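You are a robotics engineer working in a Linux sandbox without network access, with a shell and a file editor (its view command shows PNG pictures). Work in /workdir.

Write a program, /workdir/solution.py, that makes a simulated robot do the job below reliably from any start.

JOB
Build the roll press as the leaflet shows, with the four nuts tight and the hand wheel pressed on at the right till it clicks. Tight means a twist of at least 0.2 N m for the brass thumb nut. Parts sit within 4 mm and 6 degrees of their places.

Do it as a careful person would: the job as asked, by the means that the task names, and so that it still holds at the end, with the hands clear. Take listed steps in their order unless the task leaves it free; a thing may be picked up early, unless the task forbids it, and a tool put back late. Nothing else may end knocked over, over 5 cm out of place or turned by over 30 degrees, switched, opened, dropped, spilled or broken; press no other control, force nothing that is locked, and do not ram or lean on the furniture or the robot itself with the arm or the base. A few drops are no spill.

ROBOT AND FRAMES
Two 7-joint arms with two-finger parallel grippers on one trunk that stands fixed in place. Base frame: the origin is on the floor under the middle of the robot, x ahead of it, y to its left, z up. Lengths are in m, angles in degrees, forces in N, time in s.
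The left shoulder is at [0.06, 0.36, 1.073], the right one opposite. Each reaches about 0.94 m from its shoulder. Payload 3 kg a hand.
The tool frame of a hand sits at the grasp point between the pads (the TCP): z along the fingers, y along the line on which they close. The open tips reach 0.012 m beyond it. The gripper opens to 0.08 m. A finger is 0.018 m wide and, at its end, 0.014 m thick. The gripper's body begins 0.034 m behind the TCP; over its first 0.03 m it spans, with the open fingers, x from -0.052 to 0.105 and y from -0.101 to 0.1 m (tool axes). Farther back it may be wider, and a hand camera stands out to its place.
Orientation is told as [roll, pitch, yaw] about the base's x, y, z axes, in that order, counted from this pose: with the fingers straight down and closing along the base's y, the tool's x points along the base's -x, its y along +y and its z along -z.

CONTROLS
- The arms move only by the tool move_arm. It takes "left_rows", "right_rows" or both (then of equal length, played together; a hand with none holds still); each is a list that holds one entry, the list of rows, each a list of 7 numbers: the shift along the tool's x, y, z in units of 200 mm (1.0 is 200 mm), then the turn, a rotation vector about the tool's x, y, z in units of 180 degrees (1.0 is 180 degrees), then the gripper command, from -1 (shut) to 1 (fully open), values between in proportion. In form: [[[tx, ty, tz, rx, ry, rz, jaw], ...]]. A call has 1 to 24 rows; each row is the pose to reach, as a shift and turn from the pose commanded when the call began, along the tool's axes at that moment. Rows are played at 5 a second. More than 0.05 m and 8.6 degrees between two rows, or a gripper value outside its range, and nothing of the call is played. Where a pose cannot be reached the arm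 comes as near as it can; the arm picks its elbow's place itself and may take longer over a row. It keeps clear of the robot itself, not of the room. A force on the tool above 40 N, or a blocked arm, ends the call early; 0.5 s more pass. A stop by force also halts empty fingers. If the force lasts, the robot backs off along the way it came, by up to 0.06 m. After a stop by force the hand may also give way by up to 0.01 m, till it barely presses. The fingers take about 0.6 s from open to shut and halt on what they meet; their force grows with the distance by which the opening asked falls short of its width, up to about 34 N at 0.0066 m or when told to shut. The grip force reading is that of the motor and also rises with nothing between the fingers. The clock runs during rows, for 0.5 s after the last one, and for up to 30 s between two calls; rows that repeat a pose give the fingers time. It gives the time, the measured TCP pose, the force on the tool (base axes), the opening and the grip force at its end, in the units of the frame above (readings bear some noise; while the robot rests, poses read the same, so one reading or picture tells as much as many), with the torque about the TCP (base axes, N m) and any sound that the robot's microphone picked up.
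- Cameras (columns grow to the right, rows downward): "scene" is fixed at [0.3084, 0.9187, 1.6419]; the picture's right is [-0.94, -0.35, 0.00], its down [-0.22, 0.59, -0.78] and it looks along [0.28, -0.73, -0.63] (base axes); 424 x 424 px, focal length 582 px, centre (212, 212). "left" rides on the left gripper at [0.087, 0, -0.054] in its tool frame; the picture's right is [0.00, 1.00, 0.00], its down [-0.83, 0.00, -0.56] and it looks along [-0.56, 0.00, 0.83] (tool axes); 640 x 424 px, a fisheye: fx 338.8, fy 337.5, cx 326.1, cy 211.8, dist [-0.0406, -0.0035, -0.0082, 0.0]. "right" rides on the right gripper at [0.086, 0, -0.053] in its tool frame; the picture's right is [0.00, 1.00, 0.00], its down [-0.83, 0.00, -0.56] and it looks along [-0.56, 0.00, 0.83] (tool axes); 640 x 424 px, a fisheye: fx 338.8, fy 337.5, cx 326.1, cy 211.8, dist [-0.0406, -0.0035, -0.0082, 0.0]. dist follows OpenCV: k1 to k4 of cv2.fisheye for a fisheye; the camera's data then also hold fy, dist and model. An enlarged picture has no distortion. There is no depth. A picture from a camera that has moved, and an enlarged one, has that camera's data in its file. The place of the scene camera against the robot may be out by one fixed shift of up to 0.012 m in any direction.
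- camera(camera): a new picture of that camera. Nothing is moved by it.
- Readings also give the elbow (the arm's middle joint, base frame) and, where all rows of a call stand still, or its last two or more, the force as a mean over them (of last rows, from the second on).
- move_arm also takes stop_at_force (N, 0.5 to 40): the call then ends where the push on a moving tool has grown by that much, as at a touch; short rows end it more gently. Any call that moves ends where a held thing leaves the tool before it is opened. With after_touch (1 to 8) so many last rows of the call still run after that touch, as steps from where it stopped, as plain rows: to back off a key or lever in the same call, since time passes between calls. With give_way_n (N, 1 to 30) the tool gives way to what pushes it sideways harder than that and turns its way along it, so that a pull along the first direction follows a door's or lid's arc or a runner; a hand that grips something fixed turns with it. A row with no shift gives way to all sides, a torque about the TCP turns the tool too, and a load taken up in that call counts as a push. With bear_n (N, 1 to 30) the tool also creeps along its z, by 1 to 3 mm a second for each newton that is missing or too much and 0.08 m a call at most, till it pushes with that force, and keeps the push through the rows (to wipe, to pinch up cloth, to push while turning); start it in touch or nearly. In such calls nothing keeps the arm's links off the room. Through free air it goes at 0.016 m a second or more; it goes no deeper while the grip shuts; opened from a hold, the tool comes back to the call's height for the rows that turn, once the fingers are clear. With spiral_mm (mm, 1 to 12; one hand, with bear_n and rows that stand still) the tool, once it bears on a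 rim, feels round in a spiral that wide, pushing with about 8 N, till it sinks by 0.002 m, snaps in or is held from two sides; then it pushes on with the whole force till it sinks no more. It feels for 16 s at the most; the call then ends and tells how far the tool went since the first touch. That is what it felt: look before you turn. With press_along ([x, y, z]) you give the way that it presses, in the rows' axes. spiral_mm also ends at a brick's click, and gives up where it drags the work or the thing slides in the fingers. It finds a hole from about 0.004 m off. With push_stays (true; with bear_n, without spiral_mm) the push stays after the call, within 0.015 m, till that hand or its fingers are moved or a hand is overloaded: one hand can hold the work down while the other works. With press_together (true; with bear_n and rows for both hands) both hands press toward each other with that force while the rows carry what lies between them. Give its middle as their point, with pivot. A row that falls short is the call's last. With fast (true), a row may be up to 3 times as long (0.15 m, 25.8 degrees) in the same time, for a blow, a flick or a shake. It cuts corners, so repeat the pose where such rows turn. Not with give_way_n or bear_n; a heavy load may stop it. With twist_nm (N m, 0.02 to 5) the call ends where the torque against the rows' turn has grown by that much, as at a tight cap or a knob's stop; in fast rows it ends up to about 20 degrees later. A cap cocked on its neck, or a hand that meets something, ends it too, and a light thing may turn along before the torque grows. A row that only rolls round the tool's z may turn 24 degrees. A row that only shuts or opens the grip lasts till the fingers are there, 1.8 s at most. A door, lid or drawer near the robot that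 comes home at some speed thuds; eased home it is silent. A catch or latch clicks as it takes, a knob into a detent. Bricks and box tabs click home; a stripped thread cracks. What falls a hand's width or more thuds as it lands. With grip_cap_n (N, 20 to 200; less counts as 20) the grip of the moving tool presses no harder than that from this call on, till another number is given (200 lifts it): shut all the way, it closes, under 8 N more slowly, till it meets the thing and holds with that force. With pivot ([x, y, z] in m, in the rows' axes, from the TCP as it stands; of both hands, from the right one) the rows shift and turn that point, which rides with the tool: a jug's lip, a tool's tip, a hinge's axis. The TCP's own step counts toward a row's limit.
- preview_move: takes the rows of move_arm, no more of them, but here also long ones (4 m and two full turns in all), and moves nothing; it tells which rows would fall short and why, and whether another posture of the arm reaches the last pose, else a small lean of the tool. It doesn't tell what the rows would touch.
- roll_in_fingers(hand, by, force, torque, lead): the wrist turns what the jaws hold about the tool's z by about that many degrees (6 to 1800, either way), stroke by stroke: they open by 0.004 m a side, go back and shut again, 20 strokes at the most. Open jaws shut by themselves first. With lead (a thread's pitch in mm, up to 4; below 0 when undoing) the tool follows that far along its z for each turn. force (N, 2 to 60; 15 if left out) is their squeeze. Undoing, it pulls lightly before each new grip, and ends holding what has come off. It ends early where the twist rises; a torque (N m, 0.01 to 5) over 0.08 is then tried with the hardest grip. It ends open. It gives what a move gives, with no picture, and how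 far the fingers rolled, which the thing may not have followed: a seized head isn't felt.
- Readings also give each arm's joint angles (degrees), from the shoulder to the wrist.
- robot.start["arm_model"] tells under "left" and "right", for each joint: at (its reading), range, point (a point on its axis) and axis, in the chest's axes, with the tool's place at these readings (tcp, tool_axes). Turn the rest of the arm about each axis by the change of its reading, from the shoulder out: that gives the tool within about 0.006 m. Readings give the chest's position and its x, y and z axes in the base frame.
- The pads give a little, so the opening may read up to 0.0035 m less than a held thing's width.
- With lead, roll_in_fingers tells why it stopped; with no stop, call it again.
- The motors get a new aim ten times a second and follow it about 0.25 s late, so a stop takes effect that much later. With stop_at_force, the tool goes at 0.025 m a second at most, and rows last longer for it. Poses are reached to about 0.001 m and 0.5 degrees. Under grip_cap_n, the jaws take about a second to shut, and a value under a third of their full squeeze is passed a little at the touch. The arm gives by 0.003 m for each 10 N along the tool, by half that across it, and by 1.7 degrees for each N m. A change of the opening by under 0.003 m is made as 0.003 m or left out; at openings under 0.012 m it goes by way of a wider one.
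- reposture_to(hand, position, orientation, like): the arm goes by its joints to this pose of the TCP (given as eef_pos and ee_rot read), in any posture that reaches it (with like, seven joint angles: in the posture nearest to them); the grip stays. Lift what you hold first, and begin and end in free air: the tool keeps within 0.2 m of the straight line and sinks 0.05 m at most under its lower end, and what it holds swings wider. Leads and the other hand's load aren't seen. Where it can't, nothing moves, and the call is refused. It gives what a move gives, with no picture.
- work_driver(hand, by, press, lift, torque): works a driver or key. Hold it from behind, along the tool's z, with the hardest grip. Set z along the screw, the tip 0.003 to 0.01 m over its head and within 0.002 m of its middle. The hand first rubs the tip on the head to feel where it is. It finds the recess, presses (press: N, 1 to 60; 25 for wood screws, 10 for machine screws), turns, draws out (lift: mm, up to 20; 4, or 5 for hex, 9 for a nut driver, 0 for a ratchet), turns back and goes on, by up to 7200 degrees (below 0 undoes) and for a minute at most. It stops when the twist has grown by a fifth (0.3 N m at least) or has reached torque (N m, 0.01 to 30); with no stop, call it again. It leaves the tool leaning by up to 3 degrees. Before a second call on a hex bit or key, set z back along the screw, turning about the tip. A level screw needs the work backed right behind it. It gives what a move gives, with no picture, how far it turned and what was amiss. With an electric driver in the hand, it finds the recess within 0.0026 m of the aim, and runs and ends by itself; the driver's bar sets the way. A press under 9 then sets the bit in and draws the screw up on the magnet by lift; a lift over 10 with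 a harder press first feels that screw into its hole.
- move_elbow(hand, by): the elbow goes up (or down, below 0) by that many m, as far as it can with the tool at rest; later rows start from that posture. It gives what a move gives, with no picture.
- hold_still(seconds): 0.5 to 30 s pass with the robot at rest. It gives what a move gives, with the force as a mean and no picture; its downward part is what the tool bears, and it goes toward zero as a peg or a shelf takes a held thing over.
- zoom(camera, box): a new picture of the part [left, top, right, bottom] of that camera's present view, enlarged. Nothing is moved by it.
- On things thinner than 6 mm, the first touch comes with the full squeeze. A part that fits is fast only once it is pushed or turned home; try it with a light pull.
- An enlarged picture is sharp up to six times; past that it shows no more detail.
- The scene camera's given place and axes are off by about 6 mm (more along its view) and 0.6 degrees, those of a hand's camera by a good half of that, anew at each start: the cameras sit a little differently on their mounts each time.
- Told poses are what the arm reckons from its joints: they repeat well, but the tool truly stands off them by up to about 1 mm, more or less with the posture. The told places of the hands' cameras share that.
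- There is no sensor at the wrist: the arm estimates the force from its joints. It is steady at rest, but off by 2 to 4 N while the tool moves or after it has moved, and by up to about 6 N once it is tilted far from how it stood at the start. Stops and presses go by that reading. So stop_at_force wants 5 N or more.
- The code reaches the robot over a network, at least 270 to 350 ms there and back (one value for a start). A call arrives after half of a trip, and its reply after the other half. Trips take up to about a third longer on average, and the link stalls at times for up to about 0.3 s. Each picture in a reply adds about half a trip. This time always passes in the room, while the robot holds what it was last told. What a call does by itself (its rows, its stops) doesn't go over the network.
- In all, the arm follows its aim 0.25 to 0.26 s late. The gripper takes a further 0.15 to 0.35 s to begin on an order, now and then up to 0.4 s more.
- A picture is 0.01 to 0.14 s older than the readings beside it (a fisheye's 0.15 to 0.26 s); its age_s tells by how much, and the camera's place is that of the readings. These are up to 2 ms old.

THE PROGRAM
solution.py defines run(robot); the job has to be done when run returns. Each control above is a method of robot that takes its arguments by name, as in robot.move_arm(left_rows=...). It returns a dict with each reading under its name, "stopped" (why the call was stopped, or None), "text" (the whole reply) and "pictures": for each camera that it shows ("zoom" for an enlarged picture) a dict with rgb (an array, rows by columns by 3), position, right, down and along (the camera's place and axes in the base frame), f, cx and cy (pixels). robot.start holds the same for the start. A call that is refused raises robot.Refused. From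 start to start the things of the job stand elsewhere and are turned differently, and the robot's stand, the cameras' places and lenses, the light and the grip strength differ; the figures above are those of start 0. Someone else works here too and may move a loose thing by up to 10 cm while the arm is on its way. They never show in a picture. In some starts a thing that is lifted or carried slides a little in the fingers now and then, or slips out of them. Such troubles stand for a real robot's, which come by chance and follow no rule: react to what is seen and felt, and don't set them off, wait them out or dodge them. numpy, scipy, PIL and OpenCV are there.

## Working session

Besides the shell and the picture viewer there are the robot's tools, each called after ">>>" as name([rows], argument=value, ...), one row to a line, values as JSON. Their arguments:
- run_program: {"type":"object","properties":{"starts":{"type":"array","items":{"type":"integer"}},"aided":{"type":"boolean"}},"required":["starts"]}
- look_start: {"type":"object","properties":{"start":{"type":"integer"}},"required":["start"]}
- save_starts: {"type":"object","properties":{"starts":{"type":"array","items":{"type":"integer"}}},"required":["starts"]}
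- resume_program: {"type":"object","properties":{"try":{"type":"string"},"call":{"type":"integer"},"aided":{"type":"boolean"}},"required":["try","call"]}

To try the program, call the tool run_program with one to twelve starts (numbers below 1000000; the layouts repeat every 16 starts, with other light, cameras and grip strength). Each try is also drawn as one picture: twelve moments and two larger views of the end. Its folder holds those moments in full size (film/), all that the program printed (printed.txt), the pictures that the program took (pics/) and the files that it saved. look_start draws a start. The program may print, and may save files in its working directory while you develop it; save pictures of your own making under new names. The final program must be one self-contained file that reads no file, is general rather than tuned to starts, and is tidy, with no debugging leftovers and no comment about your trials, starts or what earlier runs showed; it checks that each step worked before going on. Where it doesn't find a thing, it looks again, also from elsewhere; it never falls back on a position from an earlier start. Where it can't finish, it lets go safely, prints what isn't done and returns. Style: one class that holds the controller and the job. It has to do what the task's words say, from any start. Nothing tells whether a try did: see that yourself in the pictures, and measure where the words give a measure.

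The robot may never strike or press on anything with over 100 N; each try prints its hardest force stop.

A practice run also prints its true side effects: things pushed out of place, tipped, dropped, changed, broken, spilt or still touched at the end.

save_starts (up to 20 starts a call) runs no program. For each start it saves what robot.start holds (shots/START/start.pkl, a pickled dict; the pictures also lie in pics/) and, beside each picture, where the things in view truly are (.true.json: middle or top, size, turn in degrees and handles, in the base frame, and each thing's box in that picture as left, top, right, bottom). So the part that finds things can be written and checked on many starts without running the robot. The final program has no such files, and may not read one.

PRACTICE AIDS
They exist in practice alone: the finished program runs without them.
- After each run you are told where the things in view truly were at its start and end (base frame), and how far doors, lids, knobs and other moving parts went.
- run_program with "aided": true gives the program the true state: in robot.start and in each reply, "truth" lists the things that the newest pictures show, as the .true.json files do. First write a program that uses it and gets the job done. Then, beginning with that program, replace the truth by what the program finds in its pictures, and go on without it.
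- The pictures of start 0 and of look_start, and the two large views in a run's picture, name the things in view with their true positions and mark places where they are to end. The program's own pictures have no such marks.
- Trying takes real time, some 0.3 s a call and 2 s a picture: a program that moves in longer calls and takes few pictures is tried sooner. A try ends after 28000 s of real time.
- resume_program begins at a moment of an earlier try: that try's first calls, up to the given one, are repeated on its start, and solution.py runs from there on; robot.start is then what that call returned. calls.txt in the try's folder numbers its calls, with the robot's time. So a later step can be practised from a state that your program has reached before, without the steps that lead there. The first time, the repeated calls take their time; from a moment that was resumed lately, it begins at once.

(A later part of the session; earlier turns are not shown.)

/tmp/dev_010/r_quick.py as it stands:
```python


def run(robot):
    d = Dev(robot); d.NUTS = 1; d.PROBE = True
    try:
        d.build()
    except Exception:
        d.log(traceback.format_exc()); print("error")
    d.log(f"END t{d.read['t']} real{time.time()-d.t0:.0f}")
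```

```bash
cd /workdir; cat dev/main.py
```

```text
# ---------------------------------------------------------------- the job

PITCH_MM = 1.25
TIGHT_NM = 0.2
NUT_OPENING = 40 * MM
NUT_DOWN = 120 * MM
FAIR_COST = 75
DETOUR_COST = 30


class Setback(Exception):
    """Something went wrong that another attempt may put right."""


class PressBuilder:
    """Finds the kit, and builds the press from it step by step."""

    def __init__(self, robot):
        self.robot = robot
        self.read = dict(robot.start)
        self.aim = {hand: self.tool(hand) for hand in SIDES}
        self.jaw = {hand: 0.08 for hand in SIDES}
        self.lens = {hand: self.view_of(robot.start["pictures"][hand], np.eye(4)) for hand in SIDES}
        self.mount = {hand: inv(self.tool(hand)) @ self.lens[hand].told for hand in SIDES}
        self.fix = {hand: np.eye(4) for hand in SIDES}
        self.held = {hand: None for hand in SIDES}
        self.parked = set()
        self.table = 0.75
        self.base = {}
        self.ground = np.full(CELLS.shape[:2], HIDDEN, np.uint8)
        self.bench = np.abs(CELLS[..., 0] - 0.75) < 0.2
        self.cradle = None
        self.wall = np.zeros((0, 3))
        self.loose, self.built, self.shunned = [], [], []
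        self.lost = None

    # ------------------------------------------------------------ moving

    def tool(self, hand):
        axes = Rotation.from_euler("xyz", self.read[hand + "_ee_rot"], degrees=True).as_matrix()
        return pose(self.read[hand + "_eef_pos"], axes) @ DOWN

    def width(self, hand):
        return self.read[hand + "_grip_width"]

    def order(self, hand, control, /, **arguments):
        """Calls a control that moves a hand, and gives its reply."""
        try:
            reply = getattr(self.robot, control)(**arguments)
        except self.robot.Refused as refusal:
            raise Setback(f"{control} was refused: {refusal}") from refusal
        self.read.update(reply)
        self.aim[hand] = self.tool(hand)
        self.parked.discard(hand)
        return reply

    def play(self, hand, path, **options):
        """Plays tool poses as rows. Gives the reason if they ended early."""
        for first in range(0, len(path), 24):
            piece = path[first:first + 24]
            shifts = [inv(self.aim[hand]) @ tool for tool in piece]
            rows = [[*(shift[:3, 3] / 0.2).tolist(), *(turn_of(shift) / 180).tolist(), self.jaw[hand] / 0.04 - 1]
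                    for shift in shifts]
            reply = self.order(hand, "move_arm", **{hand + "_rows": [rows]}, **options)
            miss = inv(piece[-1]) @ self.tool(hand)
            trouble = reply["stopped"] or next((name for name in reply if "out of reach" in name), None)
            if trouble or np.linalg.norm(miss[:3, 3]) > 0.012:
                return trouble or "the arm fell short"
            if np.linalg.norm(miss[:3, 3]) < 3 * MM:
                self.aim[hand] = piece[-1] @ pose(0.3 * miss[:3, 3]) @ turn(0.3 * turn_of(miss))
        return None

    def move(self, hand, tool, step=0.04, settle=0, **options):
        """Goes straight to a tool pose. Gives the reason if it did not get there."""
        path = between(tool_numbers(hand, self.aim[hand]), tool_numbers(hand, tool), step)
        return self.play(hand, [pose_of(numbers) for numbers in path] + [tool] * settle, **options)

    def shift(self, hand, by, **options):
        return self.move(hand, within_reach(hand, pose(by) @ self.aim[hand], MM), **options)

    def set_jaws(self, hand, opening, rows=2):
        self.jaw[hand] = float(np.clip(opening, 0, 0.08))
        self.play(hand, [self.aim[hand]] * rows)

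    def travel(self, hand, goal, settle=3):
        """Goes to a tool pose, with the hand and its load passing over everything on the way."""
        start, end = tool_numbers(hand, self.aim[hand]), tool_numbers(hand, goal)
        track = np.vstack([start, between(start, end, 0.04)])
        opening, points, load = max(self.jaw[hand], self.width(hand)), self.obstacles(hand), self.held[hand]
        for numbers in track:
            bodies = limbs(hand, pose_of(numbers), opening)
            if load:
                bodies.append((KINDS[load.name].shape.solids, pose_of(numbers) @ load.pose))
            rise = max(height_over(bodies, points, 13 * MM), self.table + 15 * MM - lowest(bodies))
            numbers[2] = min(numbers[2] + rise, self.table + 0.4)
        heights = ndimage.maximum_filter1d(track[:, 2], 3)
        track[:, 2] = np.minimum(np.maximum.accumulate(heights), np.maximum.accumulate(heights[::-1])[::-1])
        track = [start, *(tool_numbers(hand, within_reach(hand, pose_of(numbers), 3 * MM)) for numbers in track), end]
        path = [pose_of(numbers) for a, b in zip(track, track[1:]) for numbers in between(a, b, 0.046)]
        trouble = self.play(hand, path + [goal] * settle)
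        if trouble:
            self.shunned.append((hand, goal))
            raise Setback(trouble)

    def untwist(self, hand):
        """Brings the arm back to its plain posture, elbow up, high over the table."""
        at = self.aim[hand][:3, 3]
        bearing = heading(at - SHOULDERS[hand])
        self.order(hand, "reposture_to", hand=hand, position=at.tolist(), orientation=[0.0, 0.0, float(bearing)],
                   like=[-float(bearing), 25.0, 0.0, 95.0, 0.0, 60.0, 0.0])

    def twisted(self, hand):
        angles = self.read[hand + "_joint angles"]
        return abs(angles[2]) > 35 or abs(angles[0]) > 75

    def park(self, hand):
        if hand not in self.parked:
            side = SIDES[hand]
            self.travel(hand, tool_pose([0.6, 0.7 * side, self.table + 0.28], 20 * side), settle=0)
            if self.twisted(hand):
                self.untwist(hand)
            self.parked.add(hand)

    def take_turn(self, hand):
        """Clears the other arm out of the way."""
        self.park("left" if hand == "right" else "right")

    # ------------------------------------------------------------ seeing

    @staticmethod
    def view_of(picture, fix):
        u, _, v = np.linalg.svd(np.stack([picture["right"], picture["down"], picture["along"]], 1))
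        told = pose(picture["position"], u @ v)
        lab = cv2.cvtColor(picture["rgb"].astype(np.float32) / 255, cv2.COLOR_RGB2Lab)
        return Record(rgb=picture["rgb"], lab=lab, edges=edge_maps(lab), told=told, eye=told @ fix,
                      focal=np.array([picture["f"], picture.get("fy", picture["f"])]), dist=picture.get("dist"),
                      centre=np.array([picture["cx"], picture["cy"]]) - 0.5)

    def picture(self, hand, of=None):
        """A picture from a hand's camera, enlarged if it is to be of some points."""
        if of is None:
            picture = self.robot.camera(camera=hand)["pictures"][hand]
        else:
            pixels = to_pixels(self.lens[hand], carry(inv(self.tool(hand) @ self.mount[hand] @ self.fix[hand]), of))
            box_ = [*np.clip(pixels.min(0) - 16, 0, [560, 344]), *np.clip(pixels.max(0) + 16, 80, [640, 424])]
            picture = self.robot.zoom(camera=hand, box=[int(side) for side in box_])["pictures"]["zoom"]
        view = self.view_of(picture, self.fix[hand])
        view.hand, view.tool, view.opening = hand, view.told @ inv(self.mount[hand]), self.width(hand)
        return view

    def press(self, hand):
        """The base and the parts on it, as shapes with their poses."""
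        if hand not in self.base:
            return []
        return [(BASE, self.base[hand])] + [(KINDS[name].shape, self.base[hand] @ goal) for name, goal in self.built]

    def covers(self, view):
        return [(gripper_cover(view.opening), view.tool), *self.press(view.hand)]

    def obstacles(self, hand, but=None):
        """Points on everything that stands on the table."""
        if hand not in self.base:
            return np.zeros((0, 3))
        things = [(name, self.base[hand] @ goal) for name, goal in self.built]
        things += [(part.name, part.pose) for part in self.loose if part is not but]
        things += [("cradle", self.cradle)] * (self.cradle is not None)
        return np.vstack([carry(self.base[hand], BASE_POINTS), self.wall,
                          *(carry(frame, KINDS[name].points) for name, frame in things)])

    def labels_of(self, view, covers):
        """What a picture shows of the table, with the cradle marked."""
        labels = label_table(view, self.table, covers, self.bench)
        cradle = find_cradle(view, labels, self.table, self.covers(view), self.bench)
        if cradle is not None:
            self.cradle = cradle
        if self.cradle is not None:
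            plate = swell(hides(KINDS["cradle"].shape, self.cradle, view.eye[:3, 3], self.table), 3)
            labels[plate & (labels == GOLD)] = YELLOW
        return labels

    def note_parts(self, view, around=None):
        """Brings the list of loose parts up to date from a picture, everywhere or only around a point."""
        labels = self.labels_of(view, self.covers(view))
        self.ground = np.where(labels == HIDDEN, self.ground, labels)
        bounds = self.bench & (labels != HIDDEN)
        if around is not None:
            bounds &= np.linalg.norm(CELLS - around[:2], axis=-1) < 0.13
        slots = [] if self.cradle is None else [lying("short roll", 0, self.cradle @ pose(slot), 1) for slot in SLOTS]
        slots = [slot for slot in slots if not any(overlap(slot, part) for part in self.loose if "roll" in part.name)]
        cells = {part: hides(KINDS[part.name].shape, part.pose, view.eye[:3, 3], self.table)
                 for part in self.loose + slots}
        hints = [part for part in cells if bounds[cells[part]].sum() > 0.5 * cells[part].sum()]
        found = find_parts(view, labels, self.table, self.covers(view), bounds, hints)
        for old in list(self.loose):
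            old.fresh = False
            rivals = [part for part in found if overlap(part, old)]
            closer = around is not None or np.linalg.norm((view.eye - old.pose)[:3, 3]) < 1.15 * old.range
            bare = np.isin(labels[cells[old]], (PLAIN, YELLOW)).sum() > 0.85 * cells[old].sum()
            if rivals and not closer and old.proof > max(part.proof for part in rivals) - 0.15:
                found = [part for part in found if part not in rivals]
            elif rivals or (bare and closer):
                self.loose.remove(old)
        for part in found:
            part.fresh, part.cells = True, None
        self.loose += found

    def look_over(self, hand, spot, yaw=None, height=0.21):
        """Looks at the table around a spot, from well above it."""
        yaw = heading(spot - SHOULDERS[hand]) if yaw is None else yaw
        at = np.array([*spot[:2], self.table + height]) - 0.04 * turn(yaw * Z)[:3, 0]
        self.take_turn(hand)
        self.jaw[hand] = 0.08
        self.travel(hand, within_reach(hand, tool_pose(at, yaw), 0.02))
        self.note_parts(self.picture(hand))

    def survey_views(self):
        for hand, side in SIDES.items():
            self.take_turn(hand)
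            for y in (0.47, 0.12):
                self.travel(hand, within_reach(hand, tool_pose([0.74, side * y + 0.03, self.table + 0.33], -90 * side,
                                                               (20 * side, 0)), 0.02))
                yield self.picture(hand)

    def survey(self):
        """Finds the base, sets both cameras right on it, and maps the table."""
        views = list(self.survey_views())
        blue = np.zeros(CELLS.shape[:2], bool)
        for view in views:
            blue |= label_table(view, self.table + BASE_HEIGHT, self.covers(view), self.bench) == BLUE
        blobs = patches(blue & (np.abs(CELLS[..., 0] - 0.75) < 0.2), 10000)
        if not blobs:
            raise Setback("the base is not to be seen")
        middle, _, _ = cv2.minAreaRect(CELLS[max(blobs, key=np.sum)].astype(np.float32))
        guess = pose([*middle, self.table + BASE_HEIGHT])
        for hand in reversed(SIDES):
            guess = self.base[hand] = self.calibrate(hand, guess)
        self.table = np.mean([base[2, 3] for base in self.base.values()]) - BASE_HEIGHT
        for view in views:
            view.eye = view.told @ self.fix[view.hand]
        self.map_table(views)
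        for roll in self.parts("short roll"):
            if not self.parts("long roll"):
                self.look_over(self.nearer_hand(roll.pose[:3, 3]), roll.pose[:3, 3], wrap(heading(roll.pose[:3, 0]), 180))

    def map_table(self, views):
        labelled = [label_table(view, self.table, self.covers(view), self.bench) for view in views]
        self.bench, self.wall = map_bench(labelled, self.table, self.base["left"][:3, 3])
        for view in views:
            self.labels_of(view, self.covers(view))
        for view in views:
            self.note_parts(view)

    def calibrate(self, hand, guess):
        """Fits the base, and how the camera sits on the hand, to views from several sides."""
        terms = []
        self.take_turn(hand)
        for tool in viewpoints(hand, guess):
            self.travel(hand, tool)
            view = self.picture(hand, carry(guess, BASE_POINTS))
            terms.append((view, BASE, lambda n, told=view.told: inv(told @ nudge(n[:6])) @ slide(guess, n[6:]),
                          [(gripper_cover(view.opening), inv(self.mount[hand]))]))
        numbers, hits = fit_edges(terms, [4, 4, 6, 0.5, 0.5, 0.5, 30, 30, 30, 10],
                                  [20, 16, 12, 10, 8, 6, 4, 3, 2, 1.5, 1, 1])
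        if min(found.mean() for found in hits) < 0.4:
            raise Setback("the base does not look as it should")
        self.fix[hand] = nudge(numbers[:6])
        return slide(guess, numbers[6:])

    def parts(self, name):
        return [part for part in self.loose if part.name == name]

    def confirm(self, part, view):
        """Fits a part's edges where it should be in a picture. Tells whether they bear it out."""
        term = (view, KINDS[part.name].shape, lambda numbers: inv(view.eye) @ slide(part.pose, numbers),
                in_camera(view, self.covers(view)))
        numbers, (hits,) = fit_edges([term], [3, 3, 0.01, 4], [3, 2, 1.5, 1, 1])
        part.fresh = len(hits) > 30 and hits.mean() > 0.6
        if part.fresh:
            part.pose = slide(part.pose, numbers)
        return part.fresh

    def look_about(self, name, spot):
        """Looks from several sides for a part that lies anyhow near a spot. Tells whether it shows."""
        hand, sights = self.nearer_hand(spot), []
        others = [(KINDS[part.name].shape, part.pose) for part in self.loose]
        self.take_turn(hand)
        self.jaw[hand] = 0.08
        for tool in viewpoints(hand, pose([*spot[:2], self.table + BASE_HEIGHT])):
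            self.travel(hand, tool)
            view = self.picture(hand)
            covers = self.covers(view) + others
            labels = self.labels_of(view, [(BASE_TRIM if thing is BASE else thing, frame) for thing, frame in covers])
            labels[~self.bench | hides(Record(hulls=[self.wall]), np.eye(4), view.eye[:3, 3], self.table)] = HIDDEN
< truncated lines 296-506 >
...l)
            if move.part.astray:
                return move
            view = self.picture(hand)
            self.note_parts(view, planned[:3, 3])
            if move.part in self.loose and not self.confirm(move.part, view):
                self.loose.remove(move.part)
                self.shunned.append((hand, move.pick.tool))
            seen = [part for part in self.parts(name) if part.fresh]
            for part in seen:
                if alike(KINDS[name], planned, part.pose, 4 * MM, 5):
                    now = nearest(part.pose @ KINDS[name].same, planned)
                    move.part, move.pick.tool = part, within_reach(hand, now @ inv(planned) @ move.pick.tool, MM)
                    return move
            if not seen:
                self.look_over(hand, planned[:3, 3])
        raise Setback(f"the {name} is never where it was seen")

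    def pick_up(self, move):
        hand, part, tool, way = move.hand, move.part, move.pick.tool, move.pick.detail
        trouble = self.move(hand, pose(0.6 * APPROACH * way) @ tool) or self.move(hand, tool, stop_at_force=8)
        if np.linalg.norm((self.tool(hand) - tool)[:3, 3]) < 4 * MM:
            self.set_jaws(hand, 0)
            trouble = abs(self.width(hand) - move.grip.width + MM) > 3 * MM and "the grip is not on the part"
        self.loose.remove(part)
        if trouble:
            self.lost = Record(name=part.name, spot=part.pose[:3, 3])
            self.set_jaws(hand, move.grip.opening)
            self.shift(hand, APPROACH * way)
            self.shunned.append((hand, tool))
            raise Setback(trouble)
        self.held[hand] = Record(name=part.name, grip=move.grip, pose=inv(move.grip.tool))
        trouble = self.shift(hand, 0.025 * Z, step=0.013)
        if trouble:
            raise Setback(trouble)

    def has_slipped(self, hand):
        return abs(self.width(hand) - self.held[hand].grip.width) > 5 * MM

    def check_grip(self, hand):
        if self.has_slipped(hand):
            raise Setback(f"the {self.held[hand].name} has slipped out")

    def check_hold(self, hand):
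        """Finds how the part sits in the fingers. Gives that grip, or None if the picture does not tell."""
        load, view = self.held[hand], self.picture(hand)
        self.check_grip(hand)
        camera, covers = inv(view.eye) @ view.tool, in_camera(view, self.covers(view))

        def fit(along, out, swung, give):
            rough = nudge([along, 0, out, 0, swung, 0]) @ load.pose
            term = view, KINDS[load.name].shape, lambda numbers: camera @ nudge(numbers) @ rough, covers
            numbers, (hits,) = fit_edges([term], [4, 0.5, 4, 0.5, give, 0.5], [4, 3, 2, 1.5, 1, 1])
            return hits.mean(), nudge(numbers) @ rough

        share, found = fit(0, 0, 0, 0.2)
        starts = [(along, 0, 0, 0.2) for along in (-5, 5)] + [(along, 3, 0, 8) for along in (-8, 8, -16, 16)]
        starts += [(0, out, 0, 8) for out in (0, 6, 12)] + [(0, 3, swung, 8) for swung in (-12, 12, -26, 26)]
        if share < 0.85:
            other = max((fit(*start) for start in starts), key=lambda entry: entry[0])
            share, found = other if other[0] > share + 0.06 else (share, found)
        load.share = share
        if share < 0.45:
            return None
        load.pose = found
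        return Record(**{**vars(load.grip), "tool": inv(found)})

    def let_go(self, hand, way, length):
        """Opens the fingers and draws them away."""
        load, self.held[hand] = self.held[hand], None
        self.set_jaws(hand, load.grip.opening, rows=3)
        trouble = (self.shift(hand, SLIDE_OFF * way_off(self.aim[hand], way))
                   or self.shift(hand, (length - SLIDE_OFF) * way, settle=3))
        if trouble:
            raise Setback(trouble)

    def set_down(self, hand, place):
        """Lowers the held part until it meets the table, and lets go of it."""
        load = self.held[hand]
        self.travel(hand, within_reach(hand, pose(0.03 * Z) @ place.tool, 2 * MM))
        self.check_hold(hand)
        tool = nearest(place.frame @ KINDS[load.name].same @ inv(load.pose), self.aim[hand])
        self.move(hand, within_reach(hand, pose(-MM * Z) @ tool, MM), settle=2, stop_at_force=10)
        self.loose.append(lying(load.name, *resting(KINDS[load.name], place.frame)))
        self.let_go(hand, Z, APPROACH)
        self.note_parts(self.picture(hand), place.frame[:3, 3])

    def feel_in(self, hand, goal):
        """Leads the held part onto the press, trying a little to each side where it butts. Gives how far it went."""
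        name = self.held[hand].name
        way, length, least = self.way_in(hand, name, goal)
        left = length
        for x, y in ((0, 0), (0, 0), (0, 1.6), (0, -1.6), (1.4, 0.8), (-1.4, -0.8), (1.4, -0.8), (-1.4, 0.8)):
            hold = self.check_hold(hand)
            place = hold and self.press_station(hand, name, goal, hold).close_to(self.aim[hand])
            if not place or not np.isfinite(place.cost):
                raise Setback(f"the {name} has slid too far in the fingers")
            seated, short = pose((length - least) * way) @ place.tool, place.detail
            if name == "wheel":
                trouble = self.move(hand, pose(-(length + 3 * MM) * way) @ seated, step=0.02, settle=2)
                if not trouble and self.press_home(hand, way):
                    return length
            else:
                seated = pose([x * MM, y * MM, 0]) @ seated
                end = pose((1.5 * MM * (short == 0) - short) * way) @ seated
                trouble = (self.move(hand, pose(-(left + 6 * MM) * way) @ seated, step=0.02)
                           or self.move(hand, end, stop_at_force=9))
                self.check_grip(hand)
                left = (seated - self.tool(hand))[:3, 3] @ way
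                if not trouble or left < short + 3 * MM:
                    return length - short
                if left < length - 12 * MM and "roll" not in name:
                    self.move(hand, end, stop_at_force=22)
                    return length - (seated - self.tool(hand))[:3, 3] @ way
            back = left + 8 * MM - (seated - self.tool(hand))[:3, 3] @ way
            self.shift(hand, -back * way, settle=3)
        raise Setback(f"the {name} does not go on")

    def put_on(self, move):
        hand, goal, name = move.hand, move.goal, move.part.name
        way, _, least = self.way_in(hand, name, goal)
        self.travel(hand, pose(-(least + STAND_OFF) * way) @ move.place.tool)
        depth = self.feel_in(hand, goal)
        self.lost = Record(name=name, spot=(self.base[hand] @ goal)[:3, 3])
        self.let_go(hand, -way, max(depth, 0.02) + 0.03)
        if self.shortfall(hand, name, goal) > 3.5 * MM:
            raise Setback(f"the {name} is not at its place")
        self.lost = None

    def press_home(self, hand, way):
        """Feels the wheel onto the stub and pushes it home. Tells whether it clicked."""
        rows = [[0.0] * 6 + [-1.0]] * 5
        reply = self.order(hand, "move_arm", **{hand + "_rows": [rows]}, bear_n=26, spiral_mm=4,
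                           press_along=(self.aim[hand][:3, :3].T @ way).tolist())
        return "snap" in str(reply.get("heard"))

    def seen_at(self, view, name, goal):
        """How well a picture bears a part out on its way onto the press, and how far short of its place it is."""
        way, length, _ = self.way_in(view.hand, name, goal)
        covers, best = in_camera(view, self.covers(view)), (0.0, 0.0)
        for short in np.arange(-MM, length + 5 * MM, 5 * MM):
            frame = pose(-short * way) @ self.base[view.hand] @ goal
            term = view, KINDS[name].shape, lambda numbers: inv(view.eye) @ slide(frame, numbers), covers
            numbers, (hits,) = fit_edges([term], [1.5, 1.5 + 1.5 * abs(way[1]), 1.5 + 1.5 * abs(way[2]), 1],
                                         [3, 2, 1.5, 1, 1])
            best = max(best, (hits.sum() / max(len(hits), 40), short - numbers[:3] @ way * MM))
            if best[0] > 0.85:
                break
        return best

    def shortfall(self, hand, name, goal):
        """How far short of its place on the press a part sits; inf if it is not to be seen from any side."""
        points = carry(self.base[hand] @ goal, KINDS[name].points)
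        best = self.seen_at(self.picture(hand, points), name, goal)
        for tool in viewpoints(hand, self.base[hand])[1:4]:
            if best[0] < 0.8:
                self.travel(hand, tool)
                view = self.picture(hand, np.vstack([points, carry(self.base[hand], POST_POINTS)]))
                best = max(best, self.seen_at(view, name, goal))
        return best[1] if best[0] > 0.6 else np.inf

    def twist(self, hand):
        """The mean of a few readings of the torque about the vertical."""
        return np.mean([self.order(hand, "hold_still", seconds=0.5)[hand + "_wrist_torque"][2] for _ in range(4)])

    def wring(self, hand):
        """Turns a nut on with the hardest grip, and gives the twist with which it resists."""
        self.set_jaws(hand, 0, rows=4)
        self.play(hand, [self.aim[hand] @ turn(angle * Z) for angle in range(3, 37, 3)], twist_nm=0.8)
        loaded = self.twist(hand)
        self.set_jaws(hand, NUT_OPENING, rows=4)
        return loaded - self.twist(hand)

    def spin_nut(self, hand, goal, degrees, rounds):
        """Turns a nut on its post, round by round, until it is tight. Tells whether it came tight."""
        at = (self.base[hand] @ goal)[:3, 3] + 2 * MM * Z
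        bearing = heading(at - SHOULDERS[hand])
        tools = [tool_pose(at, bearing - 45 * SIDES[hand], -lean * turn(bearing * Z)[:2, 1]) for lean in range(12)]
        tool = next((tool for tool in tools if spare_reach(hand, tool) > 6 * MM), tools[-1])
        self.take_turn(hand)
        self.jaw[hand] = NUT_OPENING
        self.travel(hand, within_reach(hand, pose(0.035 * Z) @ tool, 3 * MM), settle=0)
        trouble, tight = self.move(hand, tool, stop_at_force=8), False
        for count in range(rounds):
            if trouble or tight:
                break
            reply = self.order(hand, "roll_in_fingers", hand=hand, by=degrees, force=35,
                               lead=np.sign(degrees).item() * PITCH_MM, torque=TIGHT_NM if degrees > 0 else 1.0)
            self.set_jaws(hand, NUT_OPENING)
            trouble = self.move(hand, tool, settle=1, stop_at_force=12)
            if not trouble and degrees > 0 and (reply["stopped"] or count > 1):
                tight = self.wring(hand) > TIGHT_NM
        self.shift(hand, 0.05 * Z, settle=3)
        return tight

    def tighten(self, goal):
        """Screws a nut down that sits on its post."""
        hand = self.nearer_hand((self.base["left"] @ goal)[:3, 3])
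        tight, down = self.spin_nut(hand, goal, 900, 6), pose([*goal[:2, 3], NUT_DOWN])
        self.built = [entry for entry in self.built if entry[1] is not goal]
        try:
            seated = tight and self.shortfall(hand, "nut", down) < 2.5 * MM
        finally:
            self.built.append(("nut", goal))
        if tight and not seated:
            self.spin_nut(hand, goal, -400, 1)
        if not seated:
            raise Setback("the nut does not come tight on its spring")
        self.built[-1] = "nut", down

    def recover(self):
        """Frees both hands after a setback, and finds the part again that it concerned."""
        for hand, load in self.held.items():
            if load and self.has_slipped(hand):
                self.held[hand], self.lost = None, Record(name=load.name, spot=self.tool(hand)[:3, 3])
                self.set_jaws(hand, 0.08, rows=4)
            elif load:
                self.put_aside(hand)
        if self.lost:
            self.retrieve(self.lost.name, self.lost.spot)
            self.lost = None

    def retrieve(self, name, spot):
        """Looks for a part that has got away near a spot: first flat on the table, then lying anyhow."""
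        known = self.parts(name)
        self.look_over(self.nearer_hand(spot), spot)
        new = [part for part in self.parts(name) if not any(overlap(part, old) for old in known)]
        if not any(part.share > 0.72 for part in new):
            self.loose = [part for part in self.loose if part not in new]
            if not self.look_about(name, spot) and not self.look_about(name, self.base["left"][:3, 3]):
                self.loose += new

    def put_aside(self, hand):
        """Sets the held part down on the table, whichever way that is possible."""
        load = self.held[hand]
        hold = Record(**{**vars(load.grip), "tool": inv(load.pose)})
        places = [(self.table_station(hand, load.name, frame, None, hold).best(0), tipped)
                  for frame, tipped in self.free_poses(Record(name=load.name, rest=1))]
        place, _ = min(places, key=lambda entry: entry[0].cost + entry[1], default=(Record(cost=np.inf), 0))
        if not np.isfinite(place.cost):
            raise Setback(f"there is no place to set the {load.name} down")
        self.set_down(hand, place)

    def persist(self, action, *arguments):
        """Carries an action out, with several attempts."""
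        for left in reversed(range(5)):
            try:
                self.recover()
                return action(*arguments)
            except Setback as setback:
                self.tell(f"setback: {setback}")
                if not left:
                    raise

    def tell(self, text):
        print(text)

    def fit_one(self, name, goals):
        """Puts a part on at one of the goals, and gives that goal."""
        for part, goal in itertools.product(self.parts(name), goals):
            if alike(KINDS[name], self.base["left"] @ goal, part.pose, 3.5 * MM, 12):
                self.loose.remove(part)
                return goal
        for _ in range(5):
            move = self.approach(name, goals)
            self.pick_up(move)
            if move.goal is not None:
                self.put_on(move)
                return move.goal
            self.set_down(move.hand, move.place)
        raise Setback(f"no way to bring the {name} to the press")

    def do_step(self, step):
        name, goals = step[0][0], [goal for _, goal in step]
        while goals:
            done = self.persist(self.fit_one, name, goals)
            goals = [goal for goal in goals if goal is not done]
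            self.built.append((name, done))
            if name == "nut":
                self.persist(self.tighten, done)

    def build(self):
        left = steps()
        try:
            self.persist(self.survey)
            while left:
                self.do_step(left[0])
                left.pop(0)
        except Setback as setback:
            print(f"Not done: {', '.join(step[0][0] for step in left)} ({setback}).")
        for hand in SIDES:
            self.park(hand)
```

```bash
cd /workdir; sed -n 292,510p dev/main.py
```

```text
            view = self.picture(hand)
            covers = self.covers(view) + others
            labels = self.labels_of(view, [(BASE_TRIM if thing is BASE else thing, frame) for thing, frame in covers])
            labels[~self.bench | hides(Record(hulls=[self.wall]), np.eye(4), view.eye[:3, 3], self.table)] = HIDDEN
            sights.append((view, labels, in_camera(view, covers)))
        part = find_astray(name, sights, spot, self.base[hand])
        self.loose += [part] * bool(part)
        return bool(part)

    def search(self, name):
        """Looks over the whole table from low down, and then at the press and the cradle, until such a part shows."""
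        middle = self.base["left"][:3, 3]
        for x, y, yaw in itertools.product((0.66, 0.88), (0.17, -0.17, 0.4, -0.4, 0.6, -0.6), (None, 80)):
            spot = np.array([x, middle[1] + y, 0])
            hand = self.nearer_hand(spot)
            if self.bench[tuple(cell_of(spot))]:
                self.look_over(hand, spot, yaw and -SIDES[hand] * yaw)
            if self.parts(name):
                return
        if not any(frame is not None and self.look_about(name, frame[:3, 3]) for frame in (pose(middle), self.cradle)):
            raise Setback(f"no {name} is to be seen")

    @staticmethod
    def nearer_hand(spot):
        return "left" if spot[1] > 0 else "right"

    # ------------------------------------------------------------ planning

    def shun(self, hand, tools):
        """A cost for tool poses like those that have gone wrong before."""
        cost = np.zeros(tools.shape[:-2])
        for tried, tool in self.shunned:
            if tried == hand:
                cost += 60 * ((np.linalg.norm(tools[..., :3, 3] - tool[:3, 3], axis=-1) < 0.16)
                              & ((tools[..., :3, :3] * tool[:3, :3]).sum((-1, -2)) > 2.8))
        return cost

    def table_station(self, hand, name, frame, but, hold=None):
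        """The ways of holding a part that lies, or is to lie, on the table."""
        kind, points = one_grip(name, hold), self.obstacles(hand, but)
        points = points[np.linalg.norm(points[:, :2] - frame[:2, 3], axis=1) < 0.45]
        own, posts = carry(frame, kind.points), carry(self.base[hand], POST_POINTS)

        def extra(hold, tools):
            bodies, hovers = limbs(hand, tools, hold.opening), tools.copy()
            hovers[:, :3, 3] += APPROACH * way_off(tools, Z)
            able = (lowest(bodies) > self.table + 2 * MM) & (spare_reach(hand, hovers) > 2 * MM)
            able[able] = least_gaps([(solids, frames[able]) for solids, frames in bodies], posts) > 3 * MM
            away = np.linalg.norm((hovers - self.aim[hand])[:, :3], axis=(1, 2))
            return np.where(able, self.shun(hand, tools) + 8 * np.minimum(away, 0.4) + away, np.inf)

        def check(hold, tool):
            if clearances([(PALM, tool)], own, Z, np.zeros(1))[0] < 3 * MM:
                return np.inf, None
            way = way_off(tool, Z)
            room = clearances(limbs(hand, tool, hold.opening), points, way, np.linspace(0, APPROACH, 6)).min()
            return crowding(room) if room > GRAZE else np.inf, way

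        return Station(hand, kind, frame, extra, check)

    def cornered_station(self, hand, part):
        """The best way to take a part that no plain grip reaches well: off its middle, or with the open hand
        askew, so that the fingers turn the part into line as they close."""
        kind, points = KINDS[part.name], self.obstacles(hand)
        points = points[np.linalg.norm(points[:, :2] - part.pose[:2, 3], axis=1) < 0.35]
        tools = part.pose @ kind.tools
        leaning = 1e5 * (1 + tools[..., 2, 2]) + [[hold.cost] for hold in kind.grips]
        number, way = np.unravel_index(leaning.argmin(), leaning.shape)
        plain, top, round_ = kind.grips[number], tools[number, way], kind.rests[part.rest][1] == 1

        def attempt(numbers, flip):
            along, lift, roll, pitch, yaw, play = numbers
            in_line = top @ turn(flip * Z) @ nudge([along, 0, -lift, 0, pitch, 0])
            hold = grip(inv(part.pose) @ in_line, plain.width / MM, 0, play)
            tool = slide(in_line, [0, 0, 0, yaw]) @ turn(roll * X)
            bodies = limbs(hand, tool, hold.opening)
            lack = max(3 * MM - spare_reach(hand, tool), 0) + max(self.table + 2 * MM - lowest(bodies), 0)
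            cost = (awkwardness(hand, tool) + self.shun(hand, tool) + 50 * lack / MM
                    + np.abs(numbers) @ [1, 3, 1.2, 0, 0.6 * (not round_), 0.2])
            if lack > 20 * MM:
                return Record(cost=cost + 1000, room=-1)
            room = clearances(bodies, points, Z, np.linspace(0, APPROACH, 4)).min()
            return Record(cost=cost + 2 * crowding(room), room=room if lack < MM else -1, tool=tool, hold=hold,
                          detail=Z)

        end = np.clip(carry(inv(top) @ part.pose, kind.points)[:, 0].max() / MM - 5, 0, 33) * (not round_) + 2
        swing = 90 if round_ else 35
        bounds = [(-end, end), (0, 8), (-24, 24), (-45, 45), (-swing, swing), (4, 20)]
        pick = Record(cost=np.inf, room=-1)
        for count, flip in enumerate([0, 180] * 2):
            if count < 2 or pick.room < 3 * MM:
                found = optimize.differential_evolution(lambda numbers: attempt(numbers, flip).cost, bounds, popsize=9,
                                                        maxiter=45, seed=count, polish=False)
                pick = min(pick, attempt(found.x, flip), key=lambda entry: entry.cost)
        if pick.room < GRAZE:
            return None
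        return Record(hand=hand, kind=one_grip(part.name, pick.hold), least=np.array([pick.cost]),
                      best=lambda _: pick)

    def way_in(self, hand, name, goal):
        """The direction in which a part goes on, how far it goes once it has met the press, and the least
        part of that over which the hand has to lead it."""
        if name == "wheel":
            return self.base[hand][:3, 1], 16.5 * MM, 16.5 * MM
        length = POST_TIP - carry(goal, KINDS[name].points)[:, 2].min()
        return -Z, length, length if "roll" in name else min(length, 20 * MM)

    def lead(self, hand, name, goal, hold, tool, points):
        """How far short of a part's place the hand has to let go, and the cost of doing it so."""
        way, length, least = self.way_in(hand, name, goal)
        start = pose(-(length + STAND_OFF) * way) @ tool
        lengths = STAND_OFF + np.linspace(0, length, int(length / (3 * MM)) + 2)
        room = clearances(limbs(hand, start, hold.opening), points, way, lengths)
        spare = np.minimum.accumulate(spare_reach(hand, start + np.multiply.outer(lengths, pose(way) - np.eye(4))))
        room = np.minimum.accumulate(np.where(spare > MM, room, -1))
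        last = max(np.searchsorted(lengths, STAND_OFF + least - 1e-6), np.sum(room > 3 * MM) - 1)
        short = lengths[-1] - lengths[last]
        bodies = limbs(hand, pose(-short * way) @ tool, hold.opening)
        tightest = min(room[last], *clearances(bodies, points, way_off(tool, -way), np.linspace(0, SLIDE_OFF, 3)))
        if tightest < GRAZE or lowest(bodies) < self.table + 10 * MM:
            return np.inf, short
        return crowding(tightest + MM) + 0.2 * short / MM + 2 * max(10 - spare[last] / MM, 0), short

    def press_station(self, hand, name, goal, hold=None):
        """The ways of holding a part to put it on the press."""
        way, length, least = self.way_in(hand, name, goal)
        points, frame = self.obstacles(hand), self.base[hand] @ goal
        early = pose(-(length - least) * way)

        def extra(_, tools):
            return np.where(np.isfinite(strain(hand, pose(-(least + STAND_OFF) * way) @ tools)),
                            self.shun(hand, tools), np.inf)

        return Station(hand, one_grip(name, hold), early @ frame, extra,
                       lambda hold, tool: self.lead(hand, name, goal, hold, inv(early) @ tool, points))

    def free_poses(self, part):
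        """Poses at which a part could be set down, each with how far it is tipped from upright."""
        kind, middle = KINDS[part.name], self.base["left"][:3, 3]
        bare = (self.ground == PLAIN) & ~swell(~self.bench, 15)
        points = self.obstacles("left", part)
        cells = cell_of(points[points[:, 2] < self.table + 0.05])
        bare[tuple(np.clip(cells, 0, np.array(bare.shape) - 1).T)] = False
        room = ndimage.distance_transform_edt(bare) * CELL
        worth = np.minimum(room, 0.06) - 0.12 * np.linalg.norm(CELLS - [0.63, 0.3 * middle[1]], axis=-1)
        for _ in range(6):
            spot = CELLS[np.unravel_index(worth.argmax(), worth.shape)]
            worth[np.linalg.norm(CELLS - spot, axis=-1) < 0.06] = -1
            for rest, period in kind.rests:
                tipped = tipping(kind, rest)
                for yaw in range(0, period, 30) if part.rest or not tipped else ():
                    frame = pose([*spot, self.table]) @ turn(yaw * Z) @ rest
                    if room[tuple(cell_of(carry(frame, kind.points)).T)].min() > 12 * MM:
                        yield frame, tipped

    def plan(self, name, goals):
        """The next move toward filling one of the goals: onto the press, or else to a better place on the table."""
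        parts = [part for part in self.parts(name) if part.astray] or self.parts(name)
        targets = [(goal, self.press_station(hand, name, goal)) for goal in goals for hand in SIDES]
        sources = {part: [self.table_station(hand, name, part.pose, part) for hand in SIDES] for part in parts}
        options = [(grip_bounds(source, target).min(), part, source, goal, target) for part in parts
                   for source in sources[part] for goal, target in targets if source.hand == target.hand]
        best = None
        for _, part, source, goal, target in sorted(options, key=lambda option: option[0]):
            move = cheapest_move(source, target, best.cost if best else np.inf)
            if move:
                best, move.part, move.goal = move, part, goal
        for part in [best.part] if best else parts:
            if not best or best.cost > FAIR_COST:
                best = self.plan_detour(part, sources[part], targets, best.cost if best else np.inf) or best
            if not best or best.cost > 2 * FAIR_COST:
                hands = [hand for hand in SIDES if np.linalg.norm(part.pose[:3, 3] - SHOULDERS[hand]) < 0.99]
                cornered = filter(None, (self.cornered_station(hand, part) for hand in hands))
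                best = self.plan_detour(part, list(cornered), targets, best.cost if best else np.inf) or best
            if best:
                break
        return best

    def plan_detour(self, part, sources, targets, ceiling):
        """The best move that sets a part down again where, or as, it is easier to take on."""
        kind, options, best = KINDS[part.name], [], None
        for frame, tipped in self.free_poses(part):
            stations = {hand: self.table_station(hand, part.name, frame, part) for hand in SIDES}
            onward = [(stations[target.hand], target) for _, target in targets]
            better = tipped < tipping(kind, part.pose) - 1 or np.linalg.norm((frame - part.pose)[:2, 3]) > 0.15
            stranded = 400 + 2 * tipped if better else np.inf
            bound = DETOUR_COST + min(stranded, *(grip_bounds(*pair).min() for pair in onward))
            for source in sources:
                station = stations[source.hand] if source.kind is kind else self.table_station(
                    source.hand, part.name, frame, part, source.kind.grips[0])
                options.append((bound + grip_bounds(source, station).min(), source, station, onward, stranded))
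        for bound, source, station, onward, stranded in sorted(options, key=lambda option: option[0])[:25]:
            move = cheapest_move(source, station, ceiling) if bound < ceiling else None
            if move:
                later = [cheapest_move(*pair, ceiling - move.cost) for pair in onward]
                move.cost += DETOUR_COST + min([stranded] + [second.cost for second in later if second])
                if move.cost < ceiling:
                    best, ceiling, move.part, move.goal = move, move.cost, part, None
        return best

    # ------------------------------------------------------------ handling

    def approach(self, name, goals):
        """Brings a hand over a part that it has just seen there, and gives the move planned for it."""
        for _ in range(10):
            if not self.parts(name):
                self.search(name)
            move = self.plan(name, goals)
            if not move:
                self.loose = [part for part in self.loose if part.name != name]
                raise Setback(f"no way to take the {name}")
            hand, planned = move.hand, move.part.pose
            self.take_turn(hand)
            self.jaw[hand] = move.grip.opening
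            self.travel(hand, pose(APPROACH * move.pick.detail) @ move.pick.tool)
            if move.part.astray:
                return move
            view = self.picture(hand)
            self.note_parts(view, planned[:3, 3])
```

```bash
cd /workdir; cat dev/hook.py dev/r_full.py dev/r_quick.py dev/r_drop.py
```

```text
# ================================================================ dev only
import pickle, time, sys, traceback
np.set_printoptions(suppress=True, precision=2, linewidth=250)


class Counter:
    def __init__(s, robot):
        s._r = robot; s.truth = None; s.n = 0; s.start = robot.start; s.Refused = robot.Refused

    def __getattr__(s, k):
        f = getattr(s._r, k)
        def g(**kw):
            s.n += 1
            r = f(**kw)
            s.truth = r.get("truth") if k in ("camera", "zoom") else None
            return r
        return g


def nums(hand, t):
    n = tool_numbers(hand, t); return " ".join(f"{v*1000:.1f}" for v in n[:3]) + " " + " ".join(f"{v:.0f}" for v in n[3:])


def ptxt(p):
    return f"{p.name[:4]}/{p.rest}({p.pose[0,3]*1000:.0f},{p.pose[1,3]*1000:.0f},{heading(p.pose[:3,0]):.0f}) s{p.share:.2f} f{p.fill:.2f}"


import types, io


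class Pick(pickle.Pickler):
    def reducer_override(s, o):
        return (types.SimpleNamespace, (), o.__dict__) if type(o).__name__ == "Record" else NotImplemented


def back(o, memo):
    if isinstance(o, types.SimpleNamespace):
        if id(o) not in memo:
            memo[id(o)] = r = Record(); r.__dict__.update({k: back(v, memo) for k, v in o.__dict__.items()})
        return memo[id(o)]
    if isinstance(o, (list, tuple)): return type(o)(back(v, memo) for v in o)
    if isinstance(o, dict): return {k: back(v, memo) for k, v in o.items()}
    return o


class Dev(PressBuilder):
    def __init__(s, robot):
        s.logf = open("log.txt", "w"); s.npic = 0; s.t0 = time.time()
        super().__init__(Counter(robot))

    def log(s, *a):
        print(*a, file=s.logf, flush=True)

    def tell(s, text):
        s.log("!!", text)

    def order(s, hand, control, /, **kw):
        before = s.aim[hand]
        r = super().order(hand, control, **kw)
        f = sys._getframe(1); names = []
        while f and len(names) < 3:
            if f.f_code.co_name not in ("play", "move", "shift", "order"): names.append(f.f_code.co_name)
            f = f.f_back
        err = ""
        if control == "move_arm":
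            row = np.array(kw[hand + "_rows"][0][-1]); want = before @ pose(row[:3] * 0.2) @ turn(row[3:6] * 180)
            err = f"e{(s.tool(hand) - want)[:3, 3] * 1000} {np.linalg.norm(turn_of(inv(want) @ s.tool(hand))):.1f}"
        if control == "hold_still": err = f"T{r[hand + '_wrist_torque'][2]} G{r[hand + '_grasp_force']}"
        extra = {k: v for k, v in r.items() if k not in STD and not k.startswith("stopped in") and "joints allow" not in k and "mean force" not in k and "stops so far" not in k}
        s.log(f"  #{s.robot.n} t{r['t']} {hand[0]} {names[0]}<{names[1]} {nums(hand, s.tool(hand))} {err} F{np.array(r[hand+'_contact_force'])} w{s.width(hand)*1000:.1f} q{np.round(r[hand+'_joint angles']).astype(int)}", (r["stopped"] or "")[:110], extra or "")
        return r

    def picture(s, hand, of=None):
        v = super().picture(hand, of)
        s.npic += 1
        why = sys._getframe(1).f_code.co_name
        d = {k: x for k, x in v.__dict__.items() if k not in ("lab", "rgb", "edges")}
        d.update(png=cv2.imencode(".png", v.rgb[:, :, ::-1])[1], base=s.base.get(hand), built=list(s.built), table=s.table, why=why,
                 held=s.held[hand] and (s.held[hand].name, s.held[hand].pose), mount=s.mount[hand], truth=s.robot.truth)
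        pickle.dump(d, open(f"p{s.npic:03d}_{why}.pkl", "wb"))
        s.log(f"  #{s.robot.n} pic {s.npic} {why}")
        return v

    def note_parts(s, view, around=None):
        t = time.process_time(); old = list(s.loose)
        super().note_parts(view, around)
        s.log(f"  saw[{time.process_time()-t:.1f}s]", "; ".join(ptxt(p) for p in s.loose if p.fresh), "| n", len(old), "->", len(s.loose))

    def calibrate(s, hand, guess):
        b = super().calibrate(hand, guess)
        s.log("cal", hand, "guess", guess[:3, 3] * 1000, "base", b[:3, 3] * 1000, round(heading(b[:3, 0]), 2), "fix", s.fix[hand][:3, 3] * 1000, turn_of(s.fix[hand]))
        return b

    def plan(s, name, goals):
        t = time.process_time(); m = super().plan(name, goals)
        s.log(f" plan[{time.process_time()-t:.1f}s] {name}", m and f"{m.hand} c{m.cost:.0f} w{m.grip.width*1000:.0f} pick {nums(m.hand, m.pick.tool)} -> {'TABLE' if m.goal is None else 'press'} {nums(m.hand, m.place.tool)}")
        return m

    def check_hold(s, hand):
        old = s.held[hand].pose
        r = super().check_hold(hand)
        d = s.held[hand].pose @ inv(old)
        s.log("  hold", s.held[hand].name, d[:3, 3] * 1000, turn_of(d), f"s{s.held[hand].share:.2f}")
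        return r

    def seen_at(s, view, name, goal):
        r = super().seen_at(view, name, goal); s.log("  seen", name, round(r[0], 2), round(r[1] * 1000, 1)); return r

    def snapshot(s, tag):
        d = {k: v for k, v in s.__dict__.items() if k not in ("robot", "logf", "read", "lens")}
        d["lens"] = {h: Record(**{k: x for k, x in v.__dict__.items() if k not in ("lab", "rgb", "edges")}) for h, v in s.lens.items()}
        Pick(open(f"state_{s.robot.n:04d}_{tag}.pkl", "wb")).dump(d)

    def fit_one(s, name, goals):
        s.log(f"== {name} #{s.robot.n} t{s.read['t']} real{time.time()-s.t0:.0f}"); s.snapshot(name[:4])
        return super().fit_one(name, goals)

    def tighten(s, goal):
        s.log(f"== tighten #{s.robot.n} t{s.read['t']} real{time.time()-s.t0:.0f}"); s.snapshot("tight")
        if sum(n == "nut" for n, _ in s.built) > s.NUTS: return
        return super().tighten(goal)

    NUTS = 4
    DROP = 0.0
    dropped = None

    def feel_in(s, hand, goal):
        key = len(s.built)
        if s.dropped is None: s.dropped = set(); s.rng = np.random.default_rng(int(abs(s.base[hand][0, 3]) * 1e7))
        if key not in s.dropped:
            s.dropped.add(key)
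            if s.rng.uniform() < s.DROP and s.held[hand].name != "wheel":
                to = s.base[hand][:3, 3] + [s.rng.uniform(-0.07, 0.02), s.rng.uniform(-0.08, 0.08), 0]; to[2] = s.aim[hand][2, 3] + 0.005
                s.travel(hand, within_reach(hand, pose(to, s.aim[hand][:3, :3]), 0.005))
                s.log("!! DEVDROP", s.held[hand].name, (to - s.base[hand][:3, 3]) * 1000); s.set_jaws(hand, 0.08, rows=4); s.check_grip(hand)
        return super().feel_in(hand, goal)

    def look_about(s, name, spot):
        s.snapshot("about"); t = time.process_time(); r = super().look_about(name, spot); p = s.loose[-1] if r else None
        T = [(x["centre"], x["tilt"]) for x in s.robot.truth or [] if name.split()[0] in x["name"] and np.linalg.norm(np.array(x["centre"][:2]) - spot[:2]) < 0.2]
        s.log(f"!! about[{time.process_time()-t:.0f}s] {name}", p and f"{p.pose[:3,3]*1000} tip {tipping(KINDS[name], p.pose):.0f} s{p.share:.2f}", T)
        return r

    def wring(s, hand):
        r = super().wring(hand); s.log("  wring", round(r, 2)); return r

    def confirm(s, part, view):
        r = super().confirm(part, view); s.log("  confirm", r); return r


STD = {'stopped', 'text', 't', 'chest position', 'chest axes', 'pictures', 'truth'} | {h + k for h in SIDES for k in ('_eef_pos', '_ee_rot', '_contact_force', '_wrist_torque', '_grip_width', '_grasp_force', '_joint angles', '_elbow')}


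def run(robot):
    d = Dev(robot)
    try:
        d.build()
    except Exception:
        d.log(traceback.format_exc()); print("error")
    d.log(f"END t{d.read['t']} real{time.time()-d.t0:.0f}")


def run(robot):
    d = Dev(robot); d.NUTS = 1
    try:
        d.build()
    except Exception:
        d.log(traceback.format_exc()); print("error")
    d.log(f"END t{d.read['t']} real{time.time()-d.t0:.0f}")


def run(robot):
    d = Dev(robot); d.NUTS = 1; d.DROP = 0.55
    try:
        d.build()
    except Exception:
        d.log(traceback.format_exc()); print("error")
    d.log(f"END t{d.read['t']} real{time.time()-d.t0:.0f}")
```

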